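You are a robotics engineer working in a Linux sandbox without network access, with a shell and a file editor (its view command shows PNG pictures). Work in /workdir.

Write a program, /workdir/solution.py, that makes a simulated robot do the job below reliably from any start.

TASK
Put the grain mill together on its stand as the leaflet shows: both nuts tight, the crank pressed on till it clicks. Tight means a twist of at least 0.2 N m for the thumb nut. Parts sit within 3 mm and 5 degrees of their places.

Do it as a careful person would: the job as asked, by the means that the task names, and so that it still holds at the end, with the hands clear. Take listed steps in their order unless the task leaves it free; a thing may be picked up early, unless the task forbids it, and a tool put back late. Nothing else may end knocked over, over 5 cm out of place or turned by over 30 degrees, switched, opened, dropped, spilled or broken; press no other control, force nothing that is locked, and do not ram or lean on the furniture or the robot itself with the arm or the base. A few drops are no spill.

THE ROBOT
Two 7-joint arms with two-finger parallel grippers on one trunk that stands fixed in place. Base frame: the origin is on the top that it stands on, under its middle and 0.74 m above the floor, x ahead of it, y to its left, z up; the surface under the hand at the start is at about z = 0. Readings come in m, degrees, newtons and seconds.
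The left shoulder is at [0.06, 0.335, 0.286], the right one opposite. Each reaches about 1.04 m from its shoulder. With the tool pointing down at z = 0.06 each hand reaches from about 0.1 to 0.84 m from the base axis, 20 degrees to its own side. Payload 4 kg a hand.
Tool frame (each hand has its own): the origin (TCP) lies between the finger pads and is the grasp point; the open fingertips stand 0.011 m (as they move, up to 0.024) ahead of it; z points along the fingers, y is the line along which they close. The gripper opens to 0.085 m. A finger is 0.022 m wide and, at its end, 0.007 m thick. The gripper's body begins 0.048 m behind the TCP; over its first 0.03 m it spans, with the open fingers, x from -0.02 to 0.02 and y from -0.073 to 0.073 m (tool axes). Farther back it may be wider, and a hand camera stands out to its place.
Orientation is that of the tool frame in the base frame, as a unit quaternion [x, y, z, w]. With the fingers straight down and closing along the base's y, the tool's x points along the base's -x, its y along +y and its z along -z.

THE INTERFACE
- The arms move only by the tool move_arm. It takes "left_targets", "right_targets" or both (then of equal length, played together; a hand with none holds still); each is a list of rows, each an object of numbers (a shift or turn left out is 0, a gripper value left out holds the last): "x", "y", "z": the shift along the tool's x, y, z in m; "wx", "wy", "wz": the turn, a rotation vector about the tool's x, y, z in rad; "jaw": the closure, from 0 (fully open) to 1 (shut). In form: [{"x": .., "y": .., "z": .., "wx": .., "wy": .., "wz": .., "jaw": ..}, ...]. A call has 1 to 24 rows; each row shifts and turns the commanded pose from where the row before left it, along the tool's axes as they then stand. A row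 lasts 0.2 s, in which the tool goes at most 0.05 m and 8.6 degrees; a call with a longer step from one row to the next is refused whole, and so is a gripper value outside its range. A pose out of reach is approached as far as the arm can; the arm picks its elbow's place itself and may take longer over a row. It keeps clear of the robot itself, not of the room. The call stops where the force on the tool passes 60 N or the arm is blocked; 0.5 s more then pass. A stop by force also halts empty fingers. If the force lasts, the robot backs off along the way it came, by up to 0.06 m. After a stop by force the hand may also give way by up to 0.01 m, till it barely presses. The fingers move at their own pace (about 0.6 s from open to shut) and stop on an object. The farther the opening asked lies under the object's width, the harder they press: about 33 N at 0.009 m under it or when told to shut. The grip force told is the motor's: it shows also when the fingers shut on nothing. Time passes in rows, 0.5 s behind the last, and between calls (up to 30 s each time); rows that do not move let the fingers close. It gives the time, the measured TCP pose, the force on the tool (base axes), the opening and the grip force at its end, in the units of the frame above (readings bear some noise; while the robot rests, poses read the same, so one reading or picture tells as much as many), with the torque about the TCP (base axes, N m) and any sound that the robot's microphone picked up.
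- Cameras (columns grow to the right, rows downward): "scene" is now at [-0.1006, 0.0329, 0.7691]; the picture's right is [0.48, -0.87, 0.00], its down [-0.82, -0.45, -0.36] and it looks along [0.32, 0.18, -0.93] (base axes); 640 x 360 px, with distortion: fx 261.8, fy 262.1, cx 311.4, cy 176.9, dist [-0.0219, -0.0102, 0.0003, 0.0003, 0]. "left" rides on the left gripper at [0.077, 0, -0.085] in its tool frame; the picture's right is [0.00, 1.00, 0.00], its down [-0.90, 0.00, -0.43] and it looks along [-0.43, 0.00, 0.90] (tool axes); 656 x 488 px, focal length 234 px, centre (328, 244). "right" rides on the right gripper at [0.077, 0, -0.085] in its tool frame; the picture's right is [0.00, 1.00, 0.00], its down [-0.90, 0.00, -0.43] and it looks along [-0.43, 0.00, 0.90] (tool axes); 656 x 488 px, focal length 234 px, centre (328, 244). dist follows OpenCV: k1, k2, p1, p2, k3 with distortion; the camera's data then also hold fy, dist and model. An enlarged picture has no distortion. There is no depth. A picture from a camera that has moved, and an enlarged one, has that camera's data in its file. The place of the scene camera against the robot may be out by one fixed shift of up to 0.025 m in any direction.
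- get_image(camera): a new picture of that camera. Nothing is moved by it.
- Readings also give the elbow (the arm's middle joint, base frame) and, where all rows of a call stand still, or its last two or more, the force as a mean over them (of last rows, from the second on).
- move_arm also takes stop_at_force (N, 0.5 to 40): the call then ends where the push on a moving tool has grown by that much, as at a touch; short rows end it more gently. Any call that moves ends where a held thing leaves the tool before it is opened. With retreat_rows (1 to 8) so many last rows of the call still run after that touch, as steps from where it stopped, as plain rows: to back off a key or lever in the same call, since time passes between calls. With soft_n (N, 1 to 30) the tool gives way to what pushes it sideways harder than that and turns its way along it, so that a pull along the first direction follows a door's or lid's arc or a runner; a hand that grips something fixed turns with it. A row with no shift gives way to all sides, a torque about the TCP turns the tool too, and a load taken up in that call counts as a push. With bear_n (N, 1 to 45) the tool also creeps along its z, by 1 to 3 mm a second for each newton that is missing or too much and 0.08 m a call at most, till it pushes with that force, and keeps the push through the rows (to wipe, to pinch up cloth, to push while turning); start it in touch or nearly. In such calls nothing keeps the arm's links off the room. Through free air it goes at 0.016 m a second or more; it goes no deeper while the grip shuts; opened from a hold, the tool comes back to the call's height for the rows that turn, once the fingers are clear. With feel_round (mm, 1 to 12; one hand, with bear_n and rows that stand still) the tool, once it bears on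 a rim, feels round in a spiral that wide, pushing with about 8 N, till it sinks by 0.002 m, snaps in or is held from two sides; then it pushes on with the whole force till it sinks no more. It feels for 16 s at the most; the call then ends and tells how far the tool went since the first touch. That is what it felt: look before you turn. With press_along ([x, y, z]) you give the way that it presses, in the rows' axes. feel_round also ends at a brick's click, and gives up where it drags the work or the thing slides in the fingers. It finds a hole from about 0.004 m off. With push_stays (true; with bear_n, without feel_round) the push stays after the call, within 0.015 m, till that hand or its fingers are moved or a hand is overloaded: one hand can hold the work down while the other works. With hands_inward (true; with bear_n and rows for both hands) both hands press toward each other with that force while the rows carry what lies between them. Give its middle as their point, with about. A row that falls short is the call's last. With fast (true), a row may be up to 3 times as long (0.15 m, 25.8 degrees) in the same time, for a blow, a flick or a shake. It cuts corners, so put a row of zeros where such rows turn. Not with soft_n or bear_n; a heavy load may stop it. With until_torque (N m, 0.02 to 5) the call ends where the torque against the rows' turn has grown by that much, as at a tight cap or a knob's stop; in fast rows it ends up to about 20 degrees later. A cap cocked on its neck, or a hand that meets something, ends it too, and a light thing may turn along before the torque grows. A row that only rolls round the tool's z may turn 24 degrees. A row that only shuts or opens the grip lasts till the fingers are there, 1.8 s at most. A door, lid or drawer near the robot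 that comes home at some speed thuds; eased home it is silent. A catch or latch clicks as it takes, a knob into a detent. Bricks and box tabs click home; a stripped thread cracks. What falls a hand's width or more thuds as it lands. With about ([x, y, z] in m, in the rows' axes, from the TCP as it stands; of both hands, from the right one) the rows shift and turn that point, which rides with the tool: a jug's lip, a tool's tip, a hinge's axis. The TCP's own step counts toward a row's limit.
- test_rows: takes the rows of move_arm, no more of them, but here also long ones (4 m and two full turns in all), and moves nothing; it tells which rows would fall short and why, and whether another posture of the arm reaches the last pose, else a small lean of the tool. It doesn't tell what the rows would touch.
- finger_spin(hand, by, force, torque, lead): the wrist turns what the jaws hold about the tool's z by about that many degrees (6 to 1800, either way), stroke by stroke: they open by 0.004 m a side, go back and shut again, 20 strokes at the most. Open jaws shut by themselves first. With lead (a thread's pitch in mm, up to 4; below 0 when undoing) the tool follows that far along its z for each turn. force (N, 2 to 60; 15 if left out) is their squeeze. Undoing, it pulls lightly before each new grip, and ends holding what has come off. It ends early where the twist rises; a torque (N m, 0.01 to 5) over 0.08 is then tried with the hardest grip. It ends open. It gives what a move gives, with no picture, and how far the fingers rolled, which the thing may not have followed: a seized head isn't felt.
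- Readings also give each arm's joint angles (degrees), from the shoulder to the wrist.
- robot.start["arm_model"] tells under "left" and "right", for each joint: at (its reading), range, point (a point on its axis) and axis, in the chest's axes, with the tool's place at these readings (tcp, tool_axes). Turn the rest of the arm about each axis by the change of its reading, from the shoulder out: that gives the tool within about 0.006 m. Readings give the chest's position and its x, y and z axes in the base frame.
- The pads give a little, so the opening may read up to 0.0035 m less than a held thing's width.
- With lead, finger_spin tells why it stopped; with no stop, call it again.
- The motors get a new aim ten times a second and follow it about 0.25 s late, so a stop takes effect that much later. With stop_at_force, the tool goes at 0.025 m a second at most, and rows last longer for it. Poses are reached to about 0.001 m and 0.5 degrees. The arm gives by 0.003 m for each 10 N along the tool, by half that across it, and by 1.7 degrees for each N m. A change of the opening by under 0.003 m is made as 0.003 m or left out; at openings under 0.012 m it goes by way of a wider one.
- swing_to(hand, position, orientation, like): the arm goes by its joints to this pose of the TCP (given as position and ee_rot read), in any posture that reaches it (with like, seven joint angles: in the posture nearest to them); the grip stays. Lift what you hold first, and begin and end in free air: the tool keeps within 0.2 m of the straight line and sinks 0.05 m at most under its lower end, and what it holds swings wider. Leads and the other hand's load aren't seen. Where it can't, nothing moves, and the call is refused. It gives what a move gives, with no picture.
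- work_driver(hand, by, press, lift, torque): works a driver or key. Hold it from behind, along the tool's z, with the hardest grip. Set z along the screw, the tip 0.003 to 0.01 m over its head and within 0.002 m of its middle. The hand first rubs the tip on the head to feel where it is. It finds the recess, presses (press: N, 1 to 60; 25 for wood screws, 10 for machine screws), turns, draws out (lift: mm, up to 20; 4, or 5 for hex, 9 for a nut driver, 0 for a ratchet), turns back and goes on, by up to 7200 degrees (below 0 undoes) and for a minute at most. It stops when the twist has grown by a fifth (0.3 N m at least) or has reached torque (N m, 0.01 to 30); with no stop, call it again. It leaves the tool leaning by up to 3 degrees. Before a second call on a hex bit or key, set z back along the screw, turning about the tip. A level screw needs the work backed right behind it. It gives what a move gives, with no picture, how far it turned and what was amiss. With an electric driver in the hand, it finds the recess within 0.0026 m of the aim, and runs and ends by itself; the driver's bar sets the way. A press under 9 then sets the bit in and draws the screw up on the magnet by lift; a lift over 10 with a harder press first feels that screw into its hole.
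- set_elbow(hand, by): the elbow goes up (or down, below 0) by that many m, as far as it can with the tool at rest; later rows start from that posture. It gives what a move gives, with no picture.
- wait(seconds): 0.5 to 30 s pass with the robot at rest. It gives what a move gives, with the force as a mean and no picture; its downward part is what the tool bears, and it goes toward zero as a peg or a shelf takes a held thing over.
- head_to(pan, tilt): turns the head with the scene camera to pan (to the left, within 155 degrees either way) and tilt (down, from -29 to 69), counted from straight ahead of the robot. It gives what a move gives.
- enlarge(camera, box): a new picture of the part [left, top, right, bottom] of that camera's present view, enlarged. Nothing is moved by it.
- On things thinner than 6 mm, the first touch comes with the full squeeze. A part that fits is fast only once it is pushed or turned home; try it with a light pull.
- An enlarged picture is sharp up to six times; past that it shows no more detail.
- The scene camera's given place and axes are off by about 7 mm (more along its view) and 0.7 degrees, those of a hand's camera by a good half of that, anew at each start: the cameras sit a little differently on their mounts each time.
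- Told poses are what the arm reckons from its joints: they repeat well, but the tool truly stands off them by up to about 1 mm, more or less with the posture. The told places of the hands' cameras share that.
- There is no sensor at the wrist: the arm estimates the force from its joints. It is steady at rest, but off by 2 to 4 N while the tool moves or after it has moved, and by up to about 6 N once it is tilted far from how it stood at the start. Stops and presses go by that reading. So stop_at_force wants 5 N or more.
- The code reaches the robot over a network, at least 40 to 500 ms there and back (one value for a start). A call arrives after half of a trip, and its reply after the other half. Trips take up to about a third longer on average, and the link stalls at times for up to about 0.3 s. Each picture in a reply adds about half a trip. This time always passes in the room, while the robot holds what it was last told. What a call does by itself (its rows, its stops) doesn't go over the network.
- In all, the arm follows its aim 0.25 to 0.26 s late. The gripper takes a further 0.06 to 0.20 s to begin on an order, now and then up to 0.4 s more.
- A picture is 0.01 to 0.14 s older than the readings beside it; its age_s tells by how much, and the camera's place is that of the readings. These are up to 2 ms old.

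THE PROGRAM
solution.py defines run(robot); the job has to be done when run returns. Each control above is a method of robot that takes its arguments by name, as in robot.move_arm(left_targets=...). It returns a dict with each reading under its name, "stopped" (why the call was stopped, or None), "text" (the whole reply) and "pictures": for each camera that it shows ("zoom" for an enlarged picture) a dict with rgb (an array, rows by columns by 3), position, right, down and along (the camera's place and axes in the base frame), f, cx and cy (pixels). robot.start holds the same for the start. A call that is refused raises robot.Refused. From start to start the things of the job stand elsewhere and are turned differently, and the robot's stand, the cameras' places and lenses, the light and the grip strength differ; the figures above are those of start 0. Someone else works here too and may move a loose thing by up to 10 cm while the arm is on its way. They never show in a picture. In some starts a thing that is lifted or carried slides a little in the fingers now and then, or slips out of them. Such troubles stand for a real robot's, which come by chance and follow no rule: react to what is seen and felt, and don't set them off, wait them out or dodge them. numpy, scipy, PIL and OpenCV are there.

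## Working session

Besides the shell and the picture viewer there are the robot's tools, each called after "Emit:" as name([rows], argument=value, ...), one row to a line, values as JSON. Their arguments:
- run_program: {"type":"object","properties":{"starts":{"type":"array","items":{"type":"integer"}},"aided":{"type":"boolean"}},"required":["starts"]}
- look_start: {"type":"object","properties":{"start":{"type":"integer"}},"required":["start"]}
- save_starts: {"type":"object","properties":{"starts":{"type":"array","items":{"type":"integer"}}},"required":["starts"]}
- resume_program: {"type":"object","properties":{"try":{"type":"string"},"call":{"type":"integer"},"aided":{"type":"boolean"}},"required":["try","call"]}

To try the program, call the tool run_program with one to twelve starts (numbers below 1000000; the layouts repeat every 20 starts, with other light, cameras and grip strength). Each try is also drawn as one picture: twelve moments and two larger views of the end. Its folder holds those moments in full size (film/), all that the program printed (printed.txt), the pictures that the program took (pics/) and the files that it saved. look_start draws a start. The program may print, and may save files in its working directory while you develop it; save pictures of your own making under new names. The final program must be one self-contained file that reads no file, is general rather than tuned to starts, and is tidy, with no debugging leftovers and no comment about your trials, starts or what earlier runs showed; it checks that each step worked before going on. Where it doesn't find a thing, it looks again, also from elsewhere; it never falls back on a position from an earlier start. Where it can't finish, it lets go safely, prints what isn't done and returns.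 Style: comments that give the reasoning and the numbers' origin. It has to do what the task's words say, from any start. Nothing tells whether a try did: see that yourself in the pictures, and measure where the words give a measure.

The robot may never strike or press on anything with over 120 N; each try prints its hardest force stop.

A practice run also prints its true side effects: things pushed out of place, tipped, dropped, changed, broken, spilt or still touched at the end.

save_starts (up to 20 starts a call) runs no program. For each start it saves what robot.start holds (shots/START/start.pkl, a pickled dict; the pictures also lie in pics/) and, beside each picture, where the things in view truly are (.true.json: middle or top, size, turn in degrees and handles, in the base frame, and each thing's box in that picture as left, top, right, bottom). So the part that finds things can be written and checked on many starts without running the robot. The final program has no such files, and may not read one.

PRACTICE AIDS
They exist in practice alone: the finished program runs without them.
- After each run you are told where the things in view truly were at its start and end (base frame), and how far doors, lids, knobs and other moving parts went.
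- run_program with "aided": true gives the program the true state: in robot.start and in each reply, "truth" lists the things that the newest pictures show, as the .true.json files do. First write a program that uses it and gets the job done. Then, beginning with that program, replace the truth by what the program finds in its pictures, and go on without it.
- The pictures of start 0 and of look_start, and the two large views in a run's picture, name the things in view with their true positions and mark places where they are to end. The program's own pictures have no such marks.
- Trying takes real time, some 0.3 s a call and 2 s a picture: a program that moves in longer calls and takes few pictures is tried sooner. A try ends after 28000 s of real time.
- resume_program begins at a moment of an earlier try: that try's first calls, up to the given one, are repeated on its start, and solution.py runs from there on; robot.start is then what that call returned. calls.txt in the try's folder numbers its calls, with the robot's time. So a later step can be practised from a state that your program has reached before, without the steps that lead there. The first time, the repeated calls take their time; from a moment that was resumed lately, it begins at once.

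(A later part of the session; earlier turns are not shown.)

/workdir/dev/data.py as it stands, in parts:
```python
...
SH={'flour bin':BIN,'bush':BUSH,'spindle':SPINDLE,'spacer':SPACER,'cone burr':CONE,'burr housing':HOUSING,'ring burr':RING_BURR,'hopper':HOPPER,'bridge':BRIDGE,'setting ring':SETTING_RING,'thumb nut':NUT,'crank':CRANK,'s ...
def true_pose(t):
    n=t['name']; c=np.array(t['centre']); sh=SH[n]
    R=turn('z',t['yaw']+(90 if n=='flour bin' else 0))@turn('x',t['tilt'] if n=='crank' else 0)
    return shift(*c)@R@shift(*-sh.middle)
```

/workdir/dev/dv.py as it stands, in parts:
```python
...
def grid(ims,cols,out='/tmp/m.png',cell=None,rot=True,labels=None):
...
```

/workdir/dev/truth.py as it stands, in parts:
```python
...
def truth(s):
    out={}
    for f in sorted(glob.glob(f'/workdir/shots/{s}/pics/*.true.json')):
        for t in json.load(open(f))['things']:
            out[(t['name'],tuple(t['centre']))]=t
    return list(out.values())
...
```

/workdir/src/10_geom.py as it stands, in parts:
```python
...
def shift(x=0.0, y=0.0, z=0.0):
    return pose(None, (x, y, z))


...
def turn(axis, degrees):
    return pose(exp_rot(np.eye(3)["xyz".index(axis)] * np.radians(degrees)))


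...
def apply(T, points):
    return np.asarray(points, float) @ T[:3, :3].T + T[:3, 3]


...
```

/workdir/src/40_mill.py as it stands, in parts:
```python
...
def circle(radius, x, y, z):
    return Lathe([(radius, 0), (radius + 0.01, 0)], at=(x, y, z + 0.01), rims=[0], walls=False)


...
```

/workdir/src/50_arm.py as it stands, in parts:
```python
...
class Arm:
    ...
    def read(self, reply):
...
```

```bash
cd /workdir && cat src/45_find.py src/50_arm.py dev/e6.py dev/kinds.py dev/t_find.py dev/data.py dev/truth.py dev/dv.py
```

```text
# ----------------------------------------------------------------------------------------------
# Finding things on the bench
# ----------------------------------------------------------------------------------------------

def likeness(view, shape, T, others=()):
    """The share of a shape's visible surface that shows its paints; each paint counts alike."""
    box = view.project(apply(T, shape.hull))
    pixels = np.stack(np.meshgrid(*np.linspace(box.min(0), box.max(0), 28).T), axis=-1).reshape(-1, 2)
    way = view.rays(pixels)
    far = shape.hits(apply(inv(T), view.eye), way @ T[:3, :3])
    seen = np.isfinite(far.min(0)) & view.holds(pixels)
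    seen[seen] = in_sight(view.eye + way[seen] * far.min(0)[seen, None], view.eye, list(others) + view.covers)
    paints = np.array([str(s.paint) for s in shape.solids])[far.argmin(0)]
    shares = [view.sample(pixels[seen & (paints == p)], view.paint(p)).mean()
              for p in PAINTS if np.count_nonzero(seen & (paints == p)) > 3]
    return float(np.mean(shares)) if shares else 0.0


def showing(view, shape, T, others=()):
    """The share of a shape that a view can show."""
    points = apply(T, shape.hull[::max(1, len(shape.hull) // 24)])
    within = view.holds(view.project(points), 2) & (apply(inv(view.T), points)[:, 2] > 0.02)
    return float(np.mean(within & in_sight(points + 0.5 * MM * UP, view.eye, list(others) + view.covers)))


def painted_from_above(views, paint, z):
    """Where a paint lies at a height, as the views agree; those from straight above count most."""
    total, weights = 0, 1e-4
    for v in views:
        weight = v.from_above(v.steepness(), z, BENCH)
        total, weights = total + weight * v.from_above(v.paint(paint), z, BENCH), weights + weight
    return total / weights


class Kind:
    """How to know a thing: its shape, the poses that it rests in, and after how many degrees of
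    heading it looks the same again (0 if it is round)."""

    def __init__(self, shape, period=0, rests=(np.eye(4),)):
        self.shape, self.period = shape, period
        self.poses = [turn("z", h) @ shift(*-apply(R, shape.middle)[:2]) @ R for R in rests for h in range(0, period or 1, 6)]
        paints = sorted({s.paint for s in shape.solids if s.paint})
        self.patches = {p: Shape(*[s for s in shape.solids if s.paint == p]) for p in paints}

    def stencil(self, patch, T):
        """A paint's footprint, less a band round it that should be free of that paint."""
        reach = np.ceil((np.linalg.norm(self.shape.size) / 2 + 16 * MM) / BENCH.step) * BENCH.step
        places = Grid((-reach, -reach), (reach, reach), BENCH.step).places()
        inside = np.isfinite(heights(patch, T, places))
        gap = ndimage.distance_transform_edt(~ndimage.binary_fill_holes(inside)) * BENCH.step
        band = (gap > 6 * MM) & (gap < 14 * MM)
        return (inside / inside.sum() - 0.8 * band / band.sum()).astype(np.float32)

    def hints(self, views, near, taken, count):
        """The poses at which the paints fit best, outside of the (place, radius) spots that are taken.
        Of two that fit alike, the one closer to `near` comes first."""
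        maps = {p: painted_from_above(views, p, 0.8 * apply(self.poses[0], patch.hull)[:, 2].max()) for p, patch in self.patches.items()}
        merit, which = np.zeros(BENCH.shape), np.zeros(BENCH.shape, int)
        for i, T in enumerate(self.poses):
            fits = np.mean([np.sqrt(np.maximum(cv2.filter2D(maps[p], -1, self.stencil(patch, T)), 0)) for p, patch in self.patches.items()], axis=0)
            which[fits > merit], merit = i, np.maximum(merit, fits)
        # A thing on the bench has bench round it; a drawing on a leaflet has none.
        around = int((self.shape.size.max() + 50 * MM) / BENCH.step)
        merit[cv2.blur(painted_from_above(views, "bench", 0), (around, around)) < 0.15] = 0
        places, found = BENCH.places(), []
        for place, radius in taken:
            merit[np.linalg.norm(places - place[:2], axis=2) < radius] = 0
        merit = np.where(merit > 0.35, merit / (1 + (np.linalg.norm(places - near[:2], axis=2) / 0.6) ** 2), 0)
        while len(found) < count and merit.max() > 0:
            cell = np.unravel_index(merit.argmax(), merit.shape)
            found.append(shift(*places[cell]) @ self.poses[which[cell]])
            merit[np.linalg.norm(places - places[cell], axis=2) < max(15 * MM, 0.3 * self.shape.size.max())] = 0
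        return found

    def judge(self, view, T, reach, others=(), spin=0):
        """Settle a pose on a view, from up to `reach` m and `spin` degrees off. Gives the pose and how
        well edges and paint agree, from 0 to 1."""
        level = shift(*apply(T, self.shape.middle))
        turns = np.arange(-spin, spin + 1, 2) if self.period else [0]
        T = max((slide(view, self.shape, level @ turn("z", a) @ inv(level) @ T, reach, others) for a in turns), key=lambda r: r[1])[0]
        level = shift(*apply(T, self.shape.middle))
        T, edges = fit([view], self.shape, T, (2 * MM, 2 * MM, 0.5 * MM, 0, 0, 2 if self.period else 0), 1.5 * MM, others, level)
        return T, edges * np.sqrt(likeness(view, self.shape, T, others))

    def best_views(self, views, T, others):
        merit = [showing(v, self.shape, T, others) for v in views]
        order = sorted(range(len(views)), key=lambda i: -merit[i] ** 3 * views[i].scale(T[:3, 3]) * unit(views[i].eye - T[:3, 3])[2] ** 2)
        return [views[i] for i in order[:3] if merit[i] > 0.6]

    def find(self, views, near, others=(), taken=(), count=8):
        """(score, pose) for each likely place, the best first."""
        found = []
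        for T in self.hints(views, near, taken, count):
            judged = [self.judge(v, T, 10 * MM, others, spin=8) for v in self.best_views(views, T, others)]
            if judged:
                judged.sort(key=lambda r: -r[1])
                found.append((float(np.mean([score for _, score in judged[:2]])), judged[0][0]))
        found.sort(key=lambda r: -r[0])
        return [f for i, f in enumerate(found) if all(apart(f[1], g[1])[0] > 15 * MM for g in found[:i])]


# ----------------------------------------------------------------------------------------------
# One arm: its joints, its moves and its camera
# ----------------------------------------------------------------------------------------------

# Fingers down, closing along the base's y, the camera on the robot's side of the hand.
DOWN = pose(np.diag([-1.0, 1.0, -1.0]))
FULL_OPENING = 85 * MM


def tip_ahead(opening):
    """How far the fingertips stand ahead of the TCP. Each finger rides on a 57.5 mm link that stands
    37 mm out when open, which gives the 11 to 24 mm of the robot's description."""
    out = 37 * MM - (FULL_OPENING - opening) / 2
    return np.sqrt((57.5 * MM) ** 2 - out ** 2) - 33 * MM


class Chain:
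    """An arm's kinematics, for many postures at once. Joint angles in degrees."""

    def __init__(self, model, chest):
        self.zero = np.array(model["at"], float)
        self.low, self.high = np.array(model["range"], float).T
        self.points = np.array(model["point"], float) + chest
        self.axes = unit(np.array(model["axis"], float))
        self.tool = pose(Rotation.from_matrix(np.array(model["tool_axes"]).T).as_matrix(), np.array(model["tcp"]) + chest)
        self.cross = np.array([np.cross(np.eye(3), a) for a in self.axes])

    def forward(self, q):
        """The tool's poses, and the joints' points and axes."""
        a = np.radians(np.atleast_2d(q) - self.zero)
        T = np.tile(np.eye(4), (len(a), 1, 1))
        points, axes = [], []
        for i, K in enumerate(self.cross):
            points.append(T[:, :3, :3] @ self.points[i] + T[:, :3, 3])
            axes.append(T[:, :3, :3] @ self.axes[i])
            step = np.tile(np.eye(4), (len(a), 1, 1))
            step[:, :3, :3] += np.sin(a[:, i])[:, None, None] * K + (1 - np.cos(a[:, i]))[:, None, None] * (K @ K)
            step[:, :3, 3] = self.points[i] - step[:, :3, :3] @ self.points[i]
            T = T @ step
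        return T @ self.tool, np.stack(points, 1), np.stack(axes, 1)

    def follow(self, q, goals, swivel_free=True):
        """The postures that reach the goals from q by the least motion, and how much room (degrees)
        they leave to the joints' ends and to the stretched elbow and wrist; -1 where out of reach."""
        q = np.array(q, float)
        use = np.array([1, 1, 1 if swivel_free else 0, 1, 1, 1, 1.0])
        for _ in range(14):
            T, points, axes = self.forward(q)
            miss = np.hstack([goals[:, :3, 3] - T[:, :3, 3],
                              0.3 * Rotation.from_matrix(goals[:, :3, :3] @ T[:, :3, :3].transpose(0, 2, 1)).as_rotvec()])
            if np.abs(miss).max() < 0.2 * MM:
                break
            J = np.concatenate([np.cross(axes, T[:, None, :3, 3] - points), 0.3 * axes], axis=2) * use[:, None]
            step = np.degrees(J @ np.linalg.solve(J.transpose(0, 2, 1) @ J + 1e-4 * np.eye(6), miss[..., None]))[..., 0]
            q += step * np.minimum(1, 30 / np.maximum(np.abs(step).max(1, keepdims=True), 1e-9))
        return q, np.where(np.abs(miss).max(1) < MM, self.room(q), -1.0)

    def room(self, q):
        return np.minimum(np.minimum(q - self.low, self.high - q).min(1), np.minimum(q[:, 3] - 18, np.abs(q[:, 5]) - 4))

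    def solve(self, goals, swivel=0.0):
        """Postures with the elbow up, or swivelled aside by joint 3, and their room."""
        wrist = goals[:, :3, 3] - goals[:, :3, 2] * np.linalg.norm(self.tool[:3, 3] - self.points[5]) - self.points[1]
        side = np.sign(self.axes[0, 2])
        q = np.tile([0.0, 25, swivel, 90, 0, 65, 0], (len(goals), 1))
        q[:, 0] = side * np.degrees(np.arctan2(wrist[:, 1], wrist[:, 0])) + 0.7 * swivel
        T = self.forward(q)[0]
        roll = np.arctan2(np.sum(goals[:, :3, 0] * T[:, :3, 1], 1), np.sum(goals[:, :3, 0] * T[:, :3, 0], 1))
        q[:, 6] = np.degrees(roll) * np.sign(self.axes[6] @ self.tool[:3, 2])
        q, room = self.follow(q, goals, swivel_free=False)
        reached = (room != -1)
        q = wrap(q)
        return q, np.where(reached, self.room(q), -1.0)


class Arm:
    def __init__(self, robot, name):
        self.robot, self.name = robot, name
        self.chain = Chain(robot.start["arm_model"][name], np.array(robot.start["chest position"]))
        self.mount = np.eye(4)          # the camera's true pose against its told one
        self.read(robot.start)
        self.aim = self.T               # the commanded pose, from which rows count
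        self.told_camera = inv(self.T) @ View(robot.start["pictures"][name]).told
        self.rested = True

    def read(self, reply):
        n = self.name
        self.reply = reply
        self.T = pose(Rotation.from_quat(reply[n + "_ee_rot"]).as_matrix(), reply[n + "_position"])
        self.q = np.array(reply[n + "_joint angles"], float)
        self.force = np.array(reply[n + "_wrist_force"], float)
        self.torque = np.array(reply[n + "_torque"], float)
        self.opening = reply[n + "_width"]
        self.squeeze = reply[n + "_grasp_force"]
        return reply

    def rows(self, goals, pace, roll=8.0):
        """Rows along straight lines from the commanded pose through the goals."""
        rows, at = [], self.aim
        for goal in goals:
            way, spin = goal[:3, 3] - at[:3, 3], log_rot(at[:3, :3].T @ goal[:3, :3])
            n = int(max(1, np.ceil(np.linalg.norm(way) / pace), np.ceil(np.degrees(np.linalg.norm(spin)) / roll)))
            for k in range(n):
                axes = at[:3, :3] @ exp_rot(spin * k / n)
                rows.append(dict(zip(("x", "y", "z", "wx", "wy", "wz"), map(float, np.r_[axes.T @ way, spin] / n))))
            at = goal
        return rows

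    def send(self, rows, **how):
        for first in range(0, len(rows), 24):
            reply = self.read(self.robot.move_arm(**{self.name + "_targets": rows[first:first + 24]}, **how))
            if reply["stopped"]:
                break
        self.rested = False
        return reply

    def move(self, *goals, pace=0.03, **how):
        """Go straight through the goals, at most `pace` m a row. Tells why it stopped, or None."""
        stopped = self.send(self.rows(goals, pace), **how)["stopped"]
        self.aim = self.T if stopped or "bear_n" in how else goals[-1]
        return stopped

    def swing(self, goal, like):
        self.read(self.robot.swing_to(hand=self.name, position=goal[:3, 3].tolist(), like=[float(a) for a in like],
                                      orientation=Rotation.from_matrix(goal[:3, :3]).as_quat().tolist()))
        self.aim, self.rested = self.T if self.reply["stopped"] else goal, False
        return self.reply["stopped"]

    def jaw(self, opening):
        self.send([dict(jaw=float(np.clip(1 - opening / FULL_OPENING, 0, 1)))])

    def rest(self):
        """The arm creeps on for about half a second after a move, and a picture is older than its readings."""
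        if not self.rested:
            self.read(self.robot.wait(seconds=0.5))
            self.rested = True

    def camera(self, T=None):
        return (self.T if T is None else T) @ self.told_camera @ self.mount

    def look(self, points=None):
        """A picture: the whole view, or enlarged (six times at most) so that it just holds the points."""
        self.rest()
        if points is None:
            return View(self.robot.get_image(camera=self.name)["pictures"][self.name], self.mount)
        whole = View(self.robot.start["pictures"][self.name])
        at = np.clip(whole.pixels(apply(inv(self.camera()), points)), 0, whole.size)
        half = whole.size * np.clip((np.ptp(at, axis=0) / whole.size).max(), 1 / 6, 0.99) / 2
        middle = np.clip((at.min(0) + at.max(0)) / 2, half, whole.size - half)
        box = [float(v) for v in np.r_[middle - half, middle + half]]
        return View(self.robot.enlarge(camera=self.name, box=box)["pictures"]["zoom"], self.mount)


import pickle
def run(robot):
    A = {n: Arm(robot, n) for n in ('left', 'right')}
    log = []
    def sw(a, T):
        best = max((a.chain.solve(T[None], s) + (s,) for s in (0, -30, 30, -60, 60)), key=lambda r: min(r[1][0], 15) - abs(r[2]) / 30)
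        st = a.swing(T, best[0][0])
        if st: print('swing', a.name, T[:3, 3], best[0][0].round(), best[1].round(), '->', a.q.round(), st)
    for a in A.values():
        a.move(shift(0, 0, 0.37 - a.T[2, 3]) @ a.T)
    sw(A['right'], shift(0.29, -0.6, 0.36) @ DOWN)
    for h, S in (('left', [(0.29, 0.2), (0.5, 0.15), (0.5, 0.45), (0.29, 0.4), (0.29, 0.6)]), ('right', [(0.29, -0.6), (0.29, -0.4), (0.5, -0.45), (0.5, -0.15), (0.29, -0.2), (0.29, 0.0)])):
        a = A[h]
        for x, y in S:
            sw(a, shift(x, y, 0.36) @ DOWN)
            v = a.look()
            z = robot.enlarge(camera=h, box=[164, 52, 492, 296])['pictures']['zoom']
            log.append(dict(hand=h, full=v.picture, zoom=z, T=a.T, w=a.opening))
    pickle.dump(log, open('log.pkl', 'wb'))
LY=lambda s: shift(z=11.5*MM)@turn('x',s*88)@shift(z=-0.0185)
HS=Shape(*HOLDER.solids,Lathe(SPINDLE.solids[0].profile/MM,at=(0,0,14)))
K={'flour bin':Kind(BIN,360),'hopper':Kind(HOPPER),'spindle holder':Kind(HS,90),'crank':Kind(CRANK,360,[LY(1),LY(-1)]),'bridge':Kind(BRIDGE,180),'burr housing':Kind(HOUSING),
'ring burr':Kind(RING_BURR),'setting ring':Kind(SETTING_RING),'cone burr':Kind(CONE),'bush':Kind(BUSH),'spacer':Kind(SPACER),'thumb nut':Kind(NUT)}
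KS=Kind(STAND,360)
def views(s):
    log=survey(s); V=[]
    for h in ('left','right'):
        b=np.median(np.vstack([e['zoom']['rgb'][::4,::4].reshape(-1,3) for e in log if e['hand']==h and e['T'][0,3]<0.4]),0)
        V+=[View(e['zoom'],None,b) for e in log if e['hand']==h]
    return V
exec(open('/workdir/dev/data.py').read()); exec(open('dev/kinds.py').read())
for s in map(int,sys.argv[1:]):
    t0=time.time(); V=views(s)
    f=KS.find(V,np.array([0.35,0]),count=3); S=f[0][1]
    line=f'{s}: stand {S[0,3]:.3f},{S[1,3]:.3f},{heading(S[:,0]):.1f} {[round(x[0],2) for x in f][:2]}'
    TR=truth(s); taken=[(S[:3,3],0.055),(apply(S,[-0.06,0,0]),0.055)]
    for n,k in K.items():
        f=k.find(V,S[:3,3],[(STAND,S)],taken); tt=[true_pose(t) for t in TR if t['name']==n] or [shift(*t['centre'][:2]) for t in TR if t['name']=='spindle']
        good=lambda T: any(apart(T,t)[0]<0.016 and (n not in('flour bin','crank') or apart(T,t)[1]<10) for t in tt)
        g=[sc for sc,T in f if good(T)]; b=[sc for sc,T in f if not good(T)]
        N=2 if n in('bush','thumb nut') else 1
        taken+=[(apply(T,k.shape.middle),k.shape.size[:2].min()/2) for sc,T in f[:N] if sc>0.4]
        line+=f" | {n[:4]} {'!!' if len(g)<N or b and min(g)<max(b) else ''}{100*min(g) if g else 0:.0f}/{100*max(b) if b else 0:.0f}"
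    print(line,f'{time.time()-t0:.0f}s',flush=True)
exec(open('/workdir/dev/dv.py').read())
from importlib import util
sys.path.insert(0,'/workdir/dev')
from truth import truth
def survey(s): return pickle.load(open(glob.glob(f'/workdir/runs/00[89]_start{s}/log.pkl')[0],'rb'))
SH={'flour bin':BIN,'bush':BUSH,'spindle':SPINDLE,'spacer':SPACER,'cone burr':CONE,'burr housing':HOUSING,'ring burr':RING_BURR,'hopper':HOPPER,'bridge':BRIDGE,'setting ring':SETTING_RING,'thumb nut':NUT,'crank':CRANK,'spindle holder':HOLDER}
def true_pose(t):
    n=t['name']; c=np.array(t['centre']); sh=SH[n]
    R=turn('z',t['yaw']+(90 if n=='flour bin' else 0))@turn('x',t['tilt'] if n=='crank' else 0)
    return shift(*c)@R@shift(*-sh.middle)
import json,glob,numpy as np
def truth(s):
    out={}
    for f in sorted(glob.glob(f'/workdir/shots/{s}/pics/*.true.json')):
        for t in json.load(open(f))['things']:
            out[(t['name'],tuple(t['centre']))]=t
    return list(out.values())
if __name__=='__main__':
    for s in range(20):
        T=truth(s); L=[t for t in T if 'leaflet' in t['name']]
        l=L[0] if L else None
        ys=[t['centre'][1] for t in T if 'leaflet' not in t['name']]; xs=[t['centre'][0] for t in T if 'leaflet' not in t['name']]
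        g=lambda n:[(t['yaw'],t['tilt']) for t in T if t['name']==n]
        print(s,len(T),l and (l['centre'][:2],l['yaw']),'x',min(xs),max(xs),'y',min(ys),max(ys),'bin',g('flour bin'),'bridge',g('bridge'),'crank',g('crank'))
import glob, json, pickle, sys, os, time
ROOT='/workdir/'
def load_src(upto='99'):
    return ''.join(open(f).read() for f in sorted(glob.glob(ROOT+'src/*.py')) if os.path.basename(f)[:2]<=upto)
exec(compile(load_src(os.environ.get('UPTO','89')),'src','exec'))
np.set_printoptions(precision=4,suppress=True,linewidth=200)
from PIL import Image
def loadpic(path):
    d=json.load(open(path[:-4]+'.json'))
    for k in ('position','right','down','along'): d[k]=np.array(d[k])
    d['rgb']=np.array(Image.open(path).convert('RGB'))
    return d
def overlay(view, things, k=2, gamma=0.7, crop=None):
    im=cv2.resize((255*(view.rgb/255.)**gamma).astype(np.uint8),None,fx=k,fy=k,interpolation=cv2.INTER_CUBIC)
    pts=[]
    for shape,T in things:
        tr=Trace(view,shape,T,2,others=[t for t in things if t[0] is not shape or t[1] is not T],spacing=5)
        o,w=tr.match()
        for p,oo,ww in zip(tr.at,o,w):
            col=(0,255,0) if abs(oo)<1 and ww>0.3 else (255,0,255)
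            cv2.circle(im,tuple(np.round(((p+.5)*k-.5)*4).astype(int)),4,col,-1,cv2.LINE_AA,2)
        pts.append(tr.at)
    if crop:
        p=np.vstack(pts)*k
        if len(p):
            lo=np.maximum(p.min(0)-20,0).astype(int);hi=(p.max(0)+20).astype(int)
            im=im[lo[1]:hi[1],lo[0]:hi[0]]
    return im
def grid(ims,cols,out='/tmp/m.png',cell=None,rot=True,labels=None):
    if cell:
        ims=[cv2.resize(i,None,fx=min(cell[0]/i.shape[1],cell[1]/i.shape[0]),fy=min(cell[0]/i.shape[1],cell[1]/i.shape[0]),interpolation=cv2.INTER_AREA) for i in ims]
    h=max(i.shape[0] for i in ims);w=max(i.shape[1] for i in ims)
    W=np.zeros((h*((len(ims)+cols-1)//cols),w*cols,3),np.uint8)
    for n,i in enumerate(ims):
        i=np.ascontiguousarray(i[::-1,::-1] if rot else i)
        if labels: cv2.putText(i,str(labels[n]),(3,13),0,0.45,(255,255,0),1,cv2.LINE_AA)
        W[n//cols*h:n//cols*h+i.shape[0],n%cols*w:n%cols*w+i.shape[1]]=i
    cv2.imwrite(out,W[...,::-1])

def fit_dims(make, dims, views, Ts, free, cam_prior=(0.001,0.004), reaches=(8,5,3,2,2), groups=None, others=(), verbose=True, T0=None):
    """free dims + per-view object pose correction (in the camera frame)."""
    dims=dict(dims); corr=[np.zeros(6) for _ in views]
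    Ts=[T.copy() for T in Ts]; T0=T0 or [T.copy() for T in Ts]
    groups=list(range(len(views))) if groups is None else groups
    Ts=[Ts[groups.index(g)] for g in groups]
    for reach in reaches:
        sh=make(**dims); data=[]
        for v,T in zip(views,Ts):
            tr=Trace(v,sh,T,reach,others,spacing=5); o,w=tr.match()
            step=5/v.scale(apply(T,sh.middle)); eye=apply(inv(T),v.eye)
            base=sh.edges(eye,step)[0]; D=[]
            for k in free:
                for eps in (1e-5,-1e-5):
                    d2=dict(dims); d2[k]+=eps
                    p=make(**d2).edges(eye,step)[0]
                    if len(p)==len(base): break
                D.append(((p-base)/eps)[tr.keep])
            data.append((tr,o,w,np.array(D).reshape(len(free),len(o),3)))
        nf=len(free); x=np.zeros(nf+6*(max(groups)+1))
        for it in range(6):
            H=np.zeros((len(x),len(x)));g=np.zeros(len(x)); allr=[]
            for i,(v,T,(tr,o,w,D)) in enumerate(zip(views,Ts,data)):
                def res(y):
                    loc=tr.local+np.tensordot(y[:nf],D,1)
                    return ((v.project(apply(T@twist(y[nf:]),loc))-tr.at)*tr.normal).sum(1)-o
                idx=np.r_[np.arange(nf),nf+6*groups[i]+np.arange(6)]
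                y=x[idx]; r=res(y)
                J=np.column_stack([(res(y+1e-6*e)-r)/1e-6 for e in np.eye(len(y))])
                c=max(reach/3,0.6); ww=w/(1+(r/c)**2)**2/ (0.5**2*6)
                H[np.ix_(idx,idx)]+=J.T@(J*ww[:,None]); g[idx]+=J.T@(ww*r)
                cur=inv(T0[i])@T@twist(y[nf:]); e=np.r_[cur[:3,3],log_rot(cur[:3,:3])]
                pw=1/np.repeat(cam_prior,3)**2 if len(cam_prior)==2 else 1/np.array(cam_prior)**2
                H[idx[nf:],idx[nf:]]+=pw; g[idx[nf:]]+=pw*e
                allr.append(r[w>0.4])
            H[np.arange(nf),np.arange(nf)]+=1/2.0**2; g[:nf]+=x[:nf]/2.0**2
            x-=np.linalg.solve(H,g)
        for k,d in zip(free,x[:nf]): dims[k]+=d
        Ts=[T@twist(x[nf+6*groups[i]:nf+6*groups[i]+6]) for i,T in enumerate(Ts)]
    sd=np.sqrt(np.diag(np.linalg.inv(H)))[:nf]
    if verbose:
        print(', '.join(f'{k}={dims[k]:.2f}(±{s:.2f})' for k,s in zip(free,sd)))
        print('med res',[round(float(np.median(abs(r))),2) for r in allr])
    return dims,Ts
```

```bash
cd /workdir && ls runs runs/007* runs/004* | head -120; cat dev/m_parts.py | head -40; cat dev/e5.py; cat dev/base.py; cat dev/ba0.py
```

```text
runs:
002_start0
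003_start0
004_start0
005_start0
006_start0
007_start0
008_start0
008_start1
008_start2
008_start3
008_start4
008_start5
008_start6
008_start7
008_start8
008_start9
009_start10
009_start11
009_start12
009_start13
009_start14
009_start15
009_start16
009_start17
009_start18
009_start19

runs/004_start0:
calls.txt
film
film.png
log.pkl
pics
printed.txt
solution.py

runs/007_start0:
calls.txt
film
film.png
log.pkl
pics
printed.txt
solution.py
exec(open('/workdir/dev/dv.py').read())
import inspect
def hand_cover(w):
    w=w/MM; t=tip_ahead(w*MM)/MM; S=[]
    for s in (-1,1):
        S+= [Block((-11.5,s*(w/2-0.3),t-38),(11.5,s*(w/2+8),t+0.5),'f'),Block((-14,s*(w/2+1),t-70),(14,s*(w/2+33),t-36),'f'),Block((-8,s*w/2,t-40),(8,s*(w/2+14),t-6),'f')]
    S.append(Block((-20,-73,-100),(20,73,-47),'f'))
    return Shape(*S)
def bush(ro=11.6,rs=8.1,zs=8,ri=5.3,rc=6.8,zc=16.5,h=18,cs=0.8): return Shape(Lathe([(ri,0),(rs-cs,0),(rs,cs),(rs,zs),(ro,zs),(ro,h),(rc,h),(ri,zc)],'w'))
def nut(ro=12.8,rs=6,zs=4,ri=3,h=14): return Shape(Lathe([(ri,0),(rs,0),(rs,zs),(ro,zs),(ro,h),(ri,h)],'w'))
def spacer(ro=9.6,ri=5.3,rc=6.6,zc=7.7,h=9): return Shape(Lathe([(ri,0),(ro,0),(ro,h),(rc,h),(ri,zc)],'w'))
def ring(ro=25.3,ri=19.5,rc=21.5,zc=22,h=24): return Shape(Lathe([(ri,0),(ro,0),(ro,h),(rc,h),(ri,zc)],'w'))
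def setr(ro=15.7,ri=5.8,h=10): return Shape(Lathe([(ri,0),(ro,0),(ro,h),(ri,h)],'w'))
def cone(ro=16.3,rt=10.3,ri=5.8,h=26): return Shape(Lathe([(ri,0),(ro,0),(rt,h),(ri,h)],'w'))
def housing(ro=29.7,ri=25.7,rc=27.3,zc=36.4,rl=21.5,zl=26,h=38): return Shape(Lathe([(rl,0),(ro,0),(ro,h),(rc,h),(ri,zc),(ri,zl),(rl,zl)],'w'))
def hopper(ro=44,ri=40.3,zb=38,zi=38,rn=29.8,zn=18,rni=25.8,zni=18,h=46): return Shape(Lathe([(rni,0),(rn,0),(rn,zn),(ro,zb),(ro,h),(ri,h),(ri,zi),(rni,zni)],'w'))
def spindle(r=5,rc=9,z0=16,z1=21,h=134,c=1.5,cb=1): return Shape(Lathe([(0,0),(r-cb,0),(r,cb),(r,z0),(rc,z0),(rc,z1),(r,z1),(r,h-c),(r-c,h),(0,h)],'w'))
def bridge(l=64,w=13,h=10,y=52,r=3.6,rm=8.5):
    return Shape(Block((-l,-w,0),(l,w,h),'g'),*[Lathe([(rr,h+.01),(rr+.01,h+.01)],'g',at=(x,0,0),rims=[0],walls=False) for x,rr in((-y,r),(0,rm),(y,r))])
def crank(rh=11,hh=18,rs=5.3,b0=1,b1=6,bw=8,bl=81,k=72,kr0=7,kr=12,kz=22,kr2=11,kz2=32,kt=6,h=37,rsc=7):
    return Shape(Lathe([(0,14),(rs,14),(rs,1.5),(rsc,0),(rh,0),(rh,hh),(0,hh)],'s'),Block((8,-bw,b0),(bl,bw,b1),'s'),Lathe([(0,b1),(kr0,b1),(kr,kz),(kr2,kz2),(kt,h),(0,h)],'r',at=(k,0,0),rims=[4]))
def binn(l=42,w=30,h=46,t=4,kr=8,kz=28,kl=16):
    return Shape(Block((-l,-w,0),(l,w,4),'b',rims=lambda x,y,z:z<1),Block((-l,-w,0),(l,-w+t,h),'b',rims=lambda x,y,z:z>h-1 and abs(x)<1 or abs(y)>w-1 and 1<z<h-1),Block((-l,w,0),(l,w-t,h),'b',rims=lambda x,y,z:z>h-1 and abs(x)<1 or abs(y)>w-1 and 1<z<h-1),
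      Block((-l,-w,0),(-l+t,w,h),'b',rims=lambda x,y,z:z>h-1 and abs(y)<1),Block((l,-w,0),(l-t,w,h),'b',rims=lambda x,y,z:z>h-1 and abs(y)<1))
ML=twist(np.array([-0.0051,-0.0017,0.0065,-0.0035,0.0011,-0.0035]))
log=pickle.load(open('runs/007_start0/log.pkl','rb')); D={e['tag']:e for e in log}
P3='runs/003_start0/pics/'
J={'bush':(bush,(0.184,-0.13,0),['047'],'right'),'nut':(nut,(0.244,-0.126,0),['023'],'right'),'spacer':(spacer,(0.243,0.024,0),['022','050'],None),'ring':(ring,(0.168,-0.016,0),['049'],'right'),
'set':(setr,(0.315,-0.223,0),[],'right'),'cone':(cone,(0.466,0.107,0),['031'],None),'housing':(housing,(0.306,0.397,0),['035','040'],'left'),'hopper':(hopper,(0.433,0.307,0),['034','041'],'left'),
'spindle':(spindle,(0.428,-0.196,0.014),['056','057','060','021'],'right'),'bridge':(bridge,(0.296,0.163,0),['024','036'],'left'),'crank':(crank,None,['032','052','061'],'right'),'bin':(binn,(0.149,0.1965,0),['039'],'right')}
ims=[];labs=[]
for name in sys.argv[1:]:
    make,p,ex,hold=J[name]
    dims={k:float(q.default) for k,q in inspect.signature(make).parameters.items()}; sh=make(**dims)
    T=shift(*p) if p else None
    if name=='bridge': T=T@turn('z',-6)
    if name=='bin': T=T@turn('z',-4)
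    if name=='crank': T=shift(0.429,-0.084,0.012)@turn('z',-120)@turn('x',88)@shift(-0.0365,0,-0.0185)
    V=[];Ts=[]
    for n in ex:
import pickle
np.set_printoptions(precision=4, suppress=True, linewidth=200)
def run(robot):
    A = {n: Arm(robot, n) for n in ('left', 'right')}
    log = []
    def ball(P, r): return np.array(P) + r * np.vstack([np.eye(3), -np.eye(3)])
    def shot(a, P, r, tag):
        v = a.look(ball(P, r))
        log.append(dict(tag=tag, hand=a.name, pic=v.picture, T={n: b.T for n, b in A.items()}, w={n: b.opening for n, b in A.items()}))
    def sw(a, T):
        best = max((a.chain.solve(T[None], s) + (s,) for s in (0, -30, 30, -60, 60)), key=lambda r: min(r[1][0], 15) - abs(r[2]) / 30)
        st = a.swing(T, best[0][0]); print('swing', a.name, T[:3, 3], best[0][0].round(), best[1].round(), '->', a.q.round(), st)
    park = {'left': shift(0.3, 0.45, 0.36) @ DOWN, 'right': shift(0.3, -0.45, 0.36) @ DOWN}
    jobs = [('bush', 'right', 0.184, -0.13, 0, 0.009, 0.024), ('nut', 'right', 0.244, -0.126, 0, 0.006, 0.026), ('spacer', 'right', 0.243, 0.024, 0, 0.002, 0.02),
            ('ring', 'right', 0.168, -0.016, 0, 0.01, 0.051), ('set', 'right', 0.315, -0.223, 0, 0.002, 0.032), ('spindle', 'right', 0.428, -0.196, 0, 0.115, 0.01),
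            ('crank', 'right', 0.4345, -0.0885, -30, 0.004, 0.03),
            ('cone', 'left', 0.466, 0.107, 0, 0.002, 0.034), ('housing', 'left', 0.306, 0.397, 90, 0.022, 0.06), ('hopper', 'left', 0.433, 0.307 - 0.043, 0, 0.040, 0.003),
            ('bin', 'left', 0.141, 0.207, 86, 0.025, 0.06), ('bridge', 'left', 0.296, 0.163, -6, 0.002, 0.026)]
    for name, h, x, y, yaw, ztip, w in jobs:
        if name == 'bin': h = 'right'
        a = A[h]; b = A['left' if h == 'right' else 'right']; s = 1 if h == 'left' else -1
        if name == 'crank': yaw = -120
        G = shift(x, y, ztip + tip_ahead(w)) @ turn('z', yaw) @ DOWN
        sw(b, park[b.name])
        sw(a, shift(0, 0, 0.3 - G[2, 3]) @ G)
        a.jaw(min(0.085, w + 0.02))
        a.move(shift(0, 0, 0.04) @ G)
        P = np.array([x, y + (0.043 if name == 'hopper' else 0), ztip])
        r = {'hopper': 0.06, 'bin': 0.07, 'bridge': 0.08, 'crank': 0.06}.get(name, max(0.025, w * 0.8))
        shot(a, P, r, name + ' table')
        print(name, a.move(G, pace=0.005, stop_at_force=10))
        a.jaw(0)
        print('  grip', a.opening, a.squeeze, a.force)
        shot(a, P, r, name + ' gripped')
        print(a.move(shift(0, 0, 0.03) @ G, pace=0.01), a.move(shift(0, 0, 0.32 - G[2, 3]) @ G), a.opening, a.squeeze, a.force)
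        H = shift(0.33, 0.06 * s, 0.36) @ turn('z', 90 * s if name not in ('bin', 'bridge', 'crank') else 0) @ DOWN
        sw(a, H)
        Q = apply(H @ inv(G), P); print('  carried', a.opening, a.squeeze, a.force)
        shot(a, Q, r, name + ' held')
        if name == 'spindle': Q = Q + [0, 0, -0.085]
        for el in (0, -22):
            # the other camera, fingers above it, looks level or upward
            Rv = turn('z', -90 * s + 180) @ turn('y', -(90 - el - 25.5 + 20)) @ DOWN
            Rv = turn('z', 90 * s) @ turn('y', -(90 - el - 25.5 + 20)) @ DOWN
            ray = np.array([0, s * np.cos(np.radians(el)), -np.sin(np.radians(el))])
            cam = Q - ray * 0.26
            Tv = pose(Rv[:3, :3], cam - Rv[:3, :3] @ b.told_camera[:3, 3])
            try:
                if el == 0: sw(b, Tv)
                else: print(b.move(Tv), apart(b.T, Tv))
                shot(b, Q, r, name + f' side{el}')
            except robot.Refused as e: print('refused', e)
        b.move(shift(0, -0.1 * s, 0.08) @ b.T)
        sw(b, park[b.name])
        sw(a, shift(0, 0, 0.32 - G[2, 3]) @ G)
        a.move(shift(0, 0, 0.025) @ G); print('  down', a.move(G, pace=0.004, stop_at_force=8))
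        a.jaw(min(0.085, w + 0.02))
        a.move(shift(0, 0, 0.3 - G[2, 3]) @ G)
        pickle.dump(log, open('log.pkl', 'wb'))
import numpy as np, cv2, pickle
from scipy.spatial.transform import Rotation as Rot

DOWN = np.diag([-1.0, 1.0, -1.0])
def rz(deg): return Rot.from_euler('z', deg, degrees=True).as_matrix()
def ry(deg): return Rot.from_euler('y', deg, degrees=True).as_matrix()
def rx(deg): return Rot.from_euler('x', deg, degrees=True).as_matrix()

class Arm:
    def __init__(s, robot, name):
        s.r = robot; s.n = name; s.take(robot.start)
        s.cp = s.p.copy(); s.cR = s.R.copy()
    def take(s, d):
        s.last = d
        s.p = np.array(d[s.n + '_position']); s.R = Rot.from_quat(d[s.n + '_ee_rot']).as_matrix()
        s.F = np.array(d[s.n + '_wrist_force']); s.w = d[s.n + '_width']
    def rows(s, p0, R0, p, R, step=0.04, turn=8.0):
        rv = Rot.from_matrix(R0.T @ R).as_rotvec()
        n = int(max(1, np.ceil(np.linalg.norm(p - p0) / step), np.ceil(np.degrees(np.linalg.norm(rv)) / turn)))
        out = []; Rk = R0
        for k in range(n):
            d = Rk.T @ (p - p0) / n
            out.append(dict(x=float(d[0]), y=float(d[1]), z=float(d[2]), wx=float(rv[0] / n), wy=float(rv[1] / n), wz=float(rv[2] / n)))
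            Rk = Rk @ Rot.from_rotvec(rv / n).as_matrix()
        return out
    def send(s, rows, **kw):
        for i in range(0, len(rows), 24):
            d = s.r.move_arm(**{s.n + '_targets': rows[i:i + 24]}, **kw)
            s.take(d)
            if d['stopped']: break
        return d
    def go(s, p, R=None, **kw):
        R = s.R if R is None else R
        d = s.send(s.rows(s.p, s.R, np.array(p, float), R), **kw)
        print('go', s.n, np.round(p, 4), '->', s.p, 'ang err', round(np.degrees(Rot.from_matrix(s.R.T @ R).magnitude()), 2), d['stopped'], d[s.n + '_joint angles'])
        return d

CAM_P = np.array([0.077, 0, -0.085]); CAM_A = np.array([-0.4305, 0, 0.9026])
def project(pic, P):
    d = np.asarray(P, float) - pic['position']
    z = d @ pic['along']
    return np.stack([pic['cx'] + pic['f'] * (d @ pic['right']) / z, pic['cy'] + pic['f'] * (d @ pic['down']) / z], -1), z
def cam_of(arm):
    R = arm.R
    return dict(position=arm.p + R @ CAM_P, right=R @ np.array([0, 1., 0]), down=R @ np.array([-0.9026, 0, -0.4305]), along=R @ CAM_A, f=233.8, cx=328., cy=244.)
def zoom(arm, P, size):
    (u, v), z = project(cam_of(arm), P)
    h = max(41, size / 2 * 233.8 / z); w = h * 656 / 488
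    u = np.clip(u, w, 656 - w); v = np.clip(v, h, 488 - h)
    d = arm.r.enlarge(camera=arm.n, box=[float(u - w), float(v - h), float(u + w), float(v + h)])
    return d['pictures']['zoom']
def aim(P, dist, R, off=-20):
    # TCP place from which the camera sees P, off degrees from its axis (below 0: away from the fingers)
    a = np.radians(off)
    ray = np.cos(a) * CAM_A + np.sin(a) * np.array([-0.9026, 0, -0.4305])
    return np.asarray(P) - R @ (CAM_P + dist * ray)
exec(open('/workdir/dev/dv.py').read())
from scipy.optimize import least_squares
log=pickle.load(open('runs/004_start0/log.pkl','rb'))
st=[View(e['pic']) for e in log if e['tag']=='stand']
a,b,c,d,e,f=[st[i] for i in (0,1,2,3,4,10)]
P='runs/003_start0/pics/'
g,h,i_,j=[View(loadpic(P+f'{n}_zoom.png')) for n in ('016','017','019','028')]
D=dict(deck=72,dx0=-45,dx1=45,dy=62,pz=8,px0=-118,py=70,rz=77,posty=52,top=185,s1=-62,s2=-104,sy=60,sz=10,slot=32,lz=60,laby=31)
obs=[(lambda D:(0,0,D['rz']),[(a,306,206),(b,307,218),(c,279,227),(d,276,259),(f,340,215)]),
(lambda D:(D['dx1'],D['dy'],D['deck']),[(a,193,126),(b,206,161),(d,174,389),(e,166,374),(j,115/.75,82/.75)]),
(lambda D:(D['dx1'],-D['dy'],D['deck']),[(a,422,127),(b,408,162),(d,192,148),(e,192,180),(c,301,96),(j,323/.75,84/.75),(i_,535,149)]),
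(lambda D:(D['dx0'],-D['dy'],D['deck']),[(a,434,300),(b,441,297),(d,359,148),(e,358,181),(c,424,204),(g,439,325),(h,588,116),(i_,590,332),(j,336/.75,268/.75)]),
(lambda D:(D['dx0'],D['dy'],D['deck']),[(a,174,298),(b,166,296),(d,375,395),(e,387,380),(c,256,391),(g,147,325),(j,88/.75,266/.75)]),
(lambda D:(D['s1'],D['sy'],D['sz']),[(a,199,344),(b,181,404),(d,388,402),(e,407,449),(g,162,466)]),
(lambda D:(D['s1'],-D['sy'],D['sz']),[(a,415,346),(b,428,406),(d,372,196),(c,423,257),(g,428,466),(h,561,443)]),
(lambda D:(D['s2'],D['sy'],D['sz']),[(a,191,431),(d,466,402),(e,496,450),(f,137,313)]),
(lambda D:(D['s2'],-D['sy'],D['sz']),[(a,419,433),(d,439,197),(e,441,259),(c,480,309)]),
(lambda D:(D['px0'],D['py'],D['pz']),[(a,168,459),(d,492,421),(e,530,475),(f,109,316)]),
(lambda D:(D['px0'],-D['py'],D['pz']),[(a,442,461),(d,457,182),(e,457,249),(c,508,311)]),
(lambda D:(0,D['posty'],D['top']),[(a,134,108),(b,168,30),(d,281,323),(e,283,140),(c,152,243),(g,149,4)]),
(lambda D:(0,-D['posty'],D['top']),[(a,453,111),(b,434,32),(d,281,27),(f,439,159),(c,382,37),(g,427,4)]),
(lambda D:(D['dx0'],D['slot'],D['pz']),[(g,228,441),(h,96,388)]),
(lambda D:(D['dx0'],-D['slot'],D['pz']),[(g,367,441),(h,416,389)]),
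(lambda D:(D['dx0'],D['laby'],D['lz']),[(g,222,347),(h,80,166),(i_,82,382)]),
(lambda D:(D['dx0'],-D['laby'],D['lz']),[(g,364,347),(h,412,167),(i_,413,382)]),
]
K=list(D); V=[a,b,c,d,e,f,g,j]; grp={id(v):n for n,v in enumerate(V)}; grp[id(h)]=grp[id(i_)]=6
def res(x):
    D_=dict(zip(K,x[:len(K)])); y=x[len(K):]
    T=shift(y[0],y[1],0)@turn('z',y[2]); M=twist(y[3:9]); r=[]
    for fn,o in obs:
        for v,u,w in o:
            n=grp[id(v)]
            v.T=shift(*y[9+3*n:12+3*n])@v.told@M
            r+=list(v.project(apply(T,np.array(fn(D_))*MM))-[655-u,487-w])
    return np.r_[r,y[3:6]/0.004,y[6:9]/0.007,y[9:]/0.0005]
x0=np.r_[list(D.values()),0.3825,0.0543,0,np.zeros(6+24)]
s=least_squares(res,x0,x_scale='jac',loss='soft_l1')
print({k:round(v,1) for k,v in zip(K,s.x)}); print(s.x[len(K):], np.std(s.fun))
```

View /workdir/start0/pics/000_scene.png

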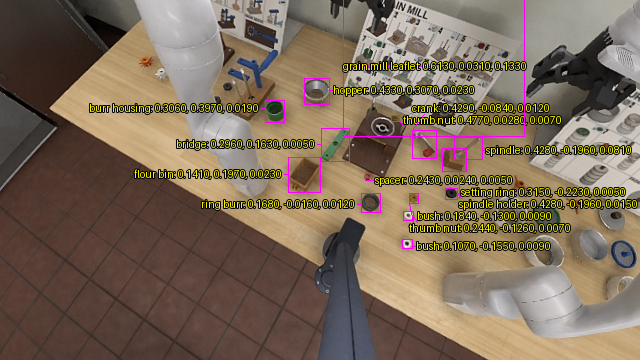

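```bash
cd /workdir && export OMP_NUM_THREADS=1 && cat > dev/t_lay.py <<'E'
exec(open('/workdir/dev/data.py').read())
ims=[]
for s in range(20):
    im=np.full((330,520,3),235,np.uint8)
    px=lambda p:(int(260-p[1]*400),int(320-p[0]*400))
    for t in truth(s):
        n=t['name']
        if n in SH:
            T=true_pose(t); P=apply(T,SH[n].hull)
            h=cv2.convexHull(np.array([px(p) for p in P]))
            col={'spacer':(255,0,0),'cone burr':(0,0,0),'burr housing':(0,150,0),'ring burr':(90,90,90),'crank':(255,0,255),'bridge':(0,200,100),'flour bin':(150,90,30),'hopper':(130,130,200),'thumb nut':(200,170,0),'bush':(0,180,255)}.get(n,(60,60,160))
            cv2.fillPoly(im,[h],col)
        else:
            c=np.array(t['centre']); sz=np.array(t['size'])/2
            P=apply(shift(*c)@turn('z',t['yaw']),np.array(list(itertools.product(*zip(-sz,sz)))))
            cv2.polylines(im,[cv2.convexHull(np.array([px(p) for p in P]))],True,(0,0,0),1)
            if s==0: print(t)
    for p,r in (((0,0),0.06),((0.06,0.335),0.05),((0.06,-0.335),0.05)): cv2.circle(im,px(p),int(r*400),(0,0,255),1)
    ims.append(im)
grid(ims,4,rot=False,labels=range(20),cell=(400,260))
E
python3 dev/t_lay.py
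```

```text
{'name': 'grain mill leaflet', 'centre': [0.613, 0.031, 0.133], 'size': [0.42, 0.193, 0.265], 'yaw': -89.0, 'tilt': 0, 'foot_top_z': [0.0, 0.265], 'box': [343, -8, 524, 136]}
```

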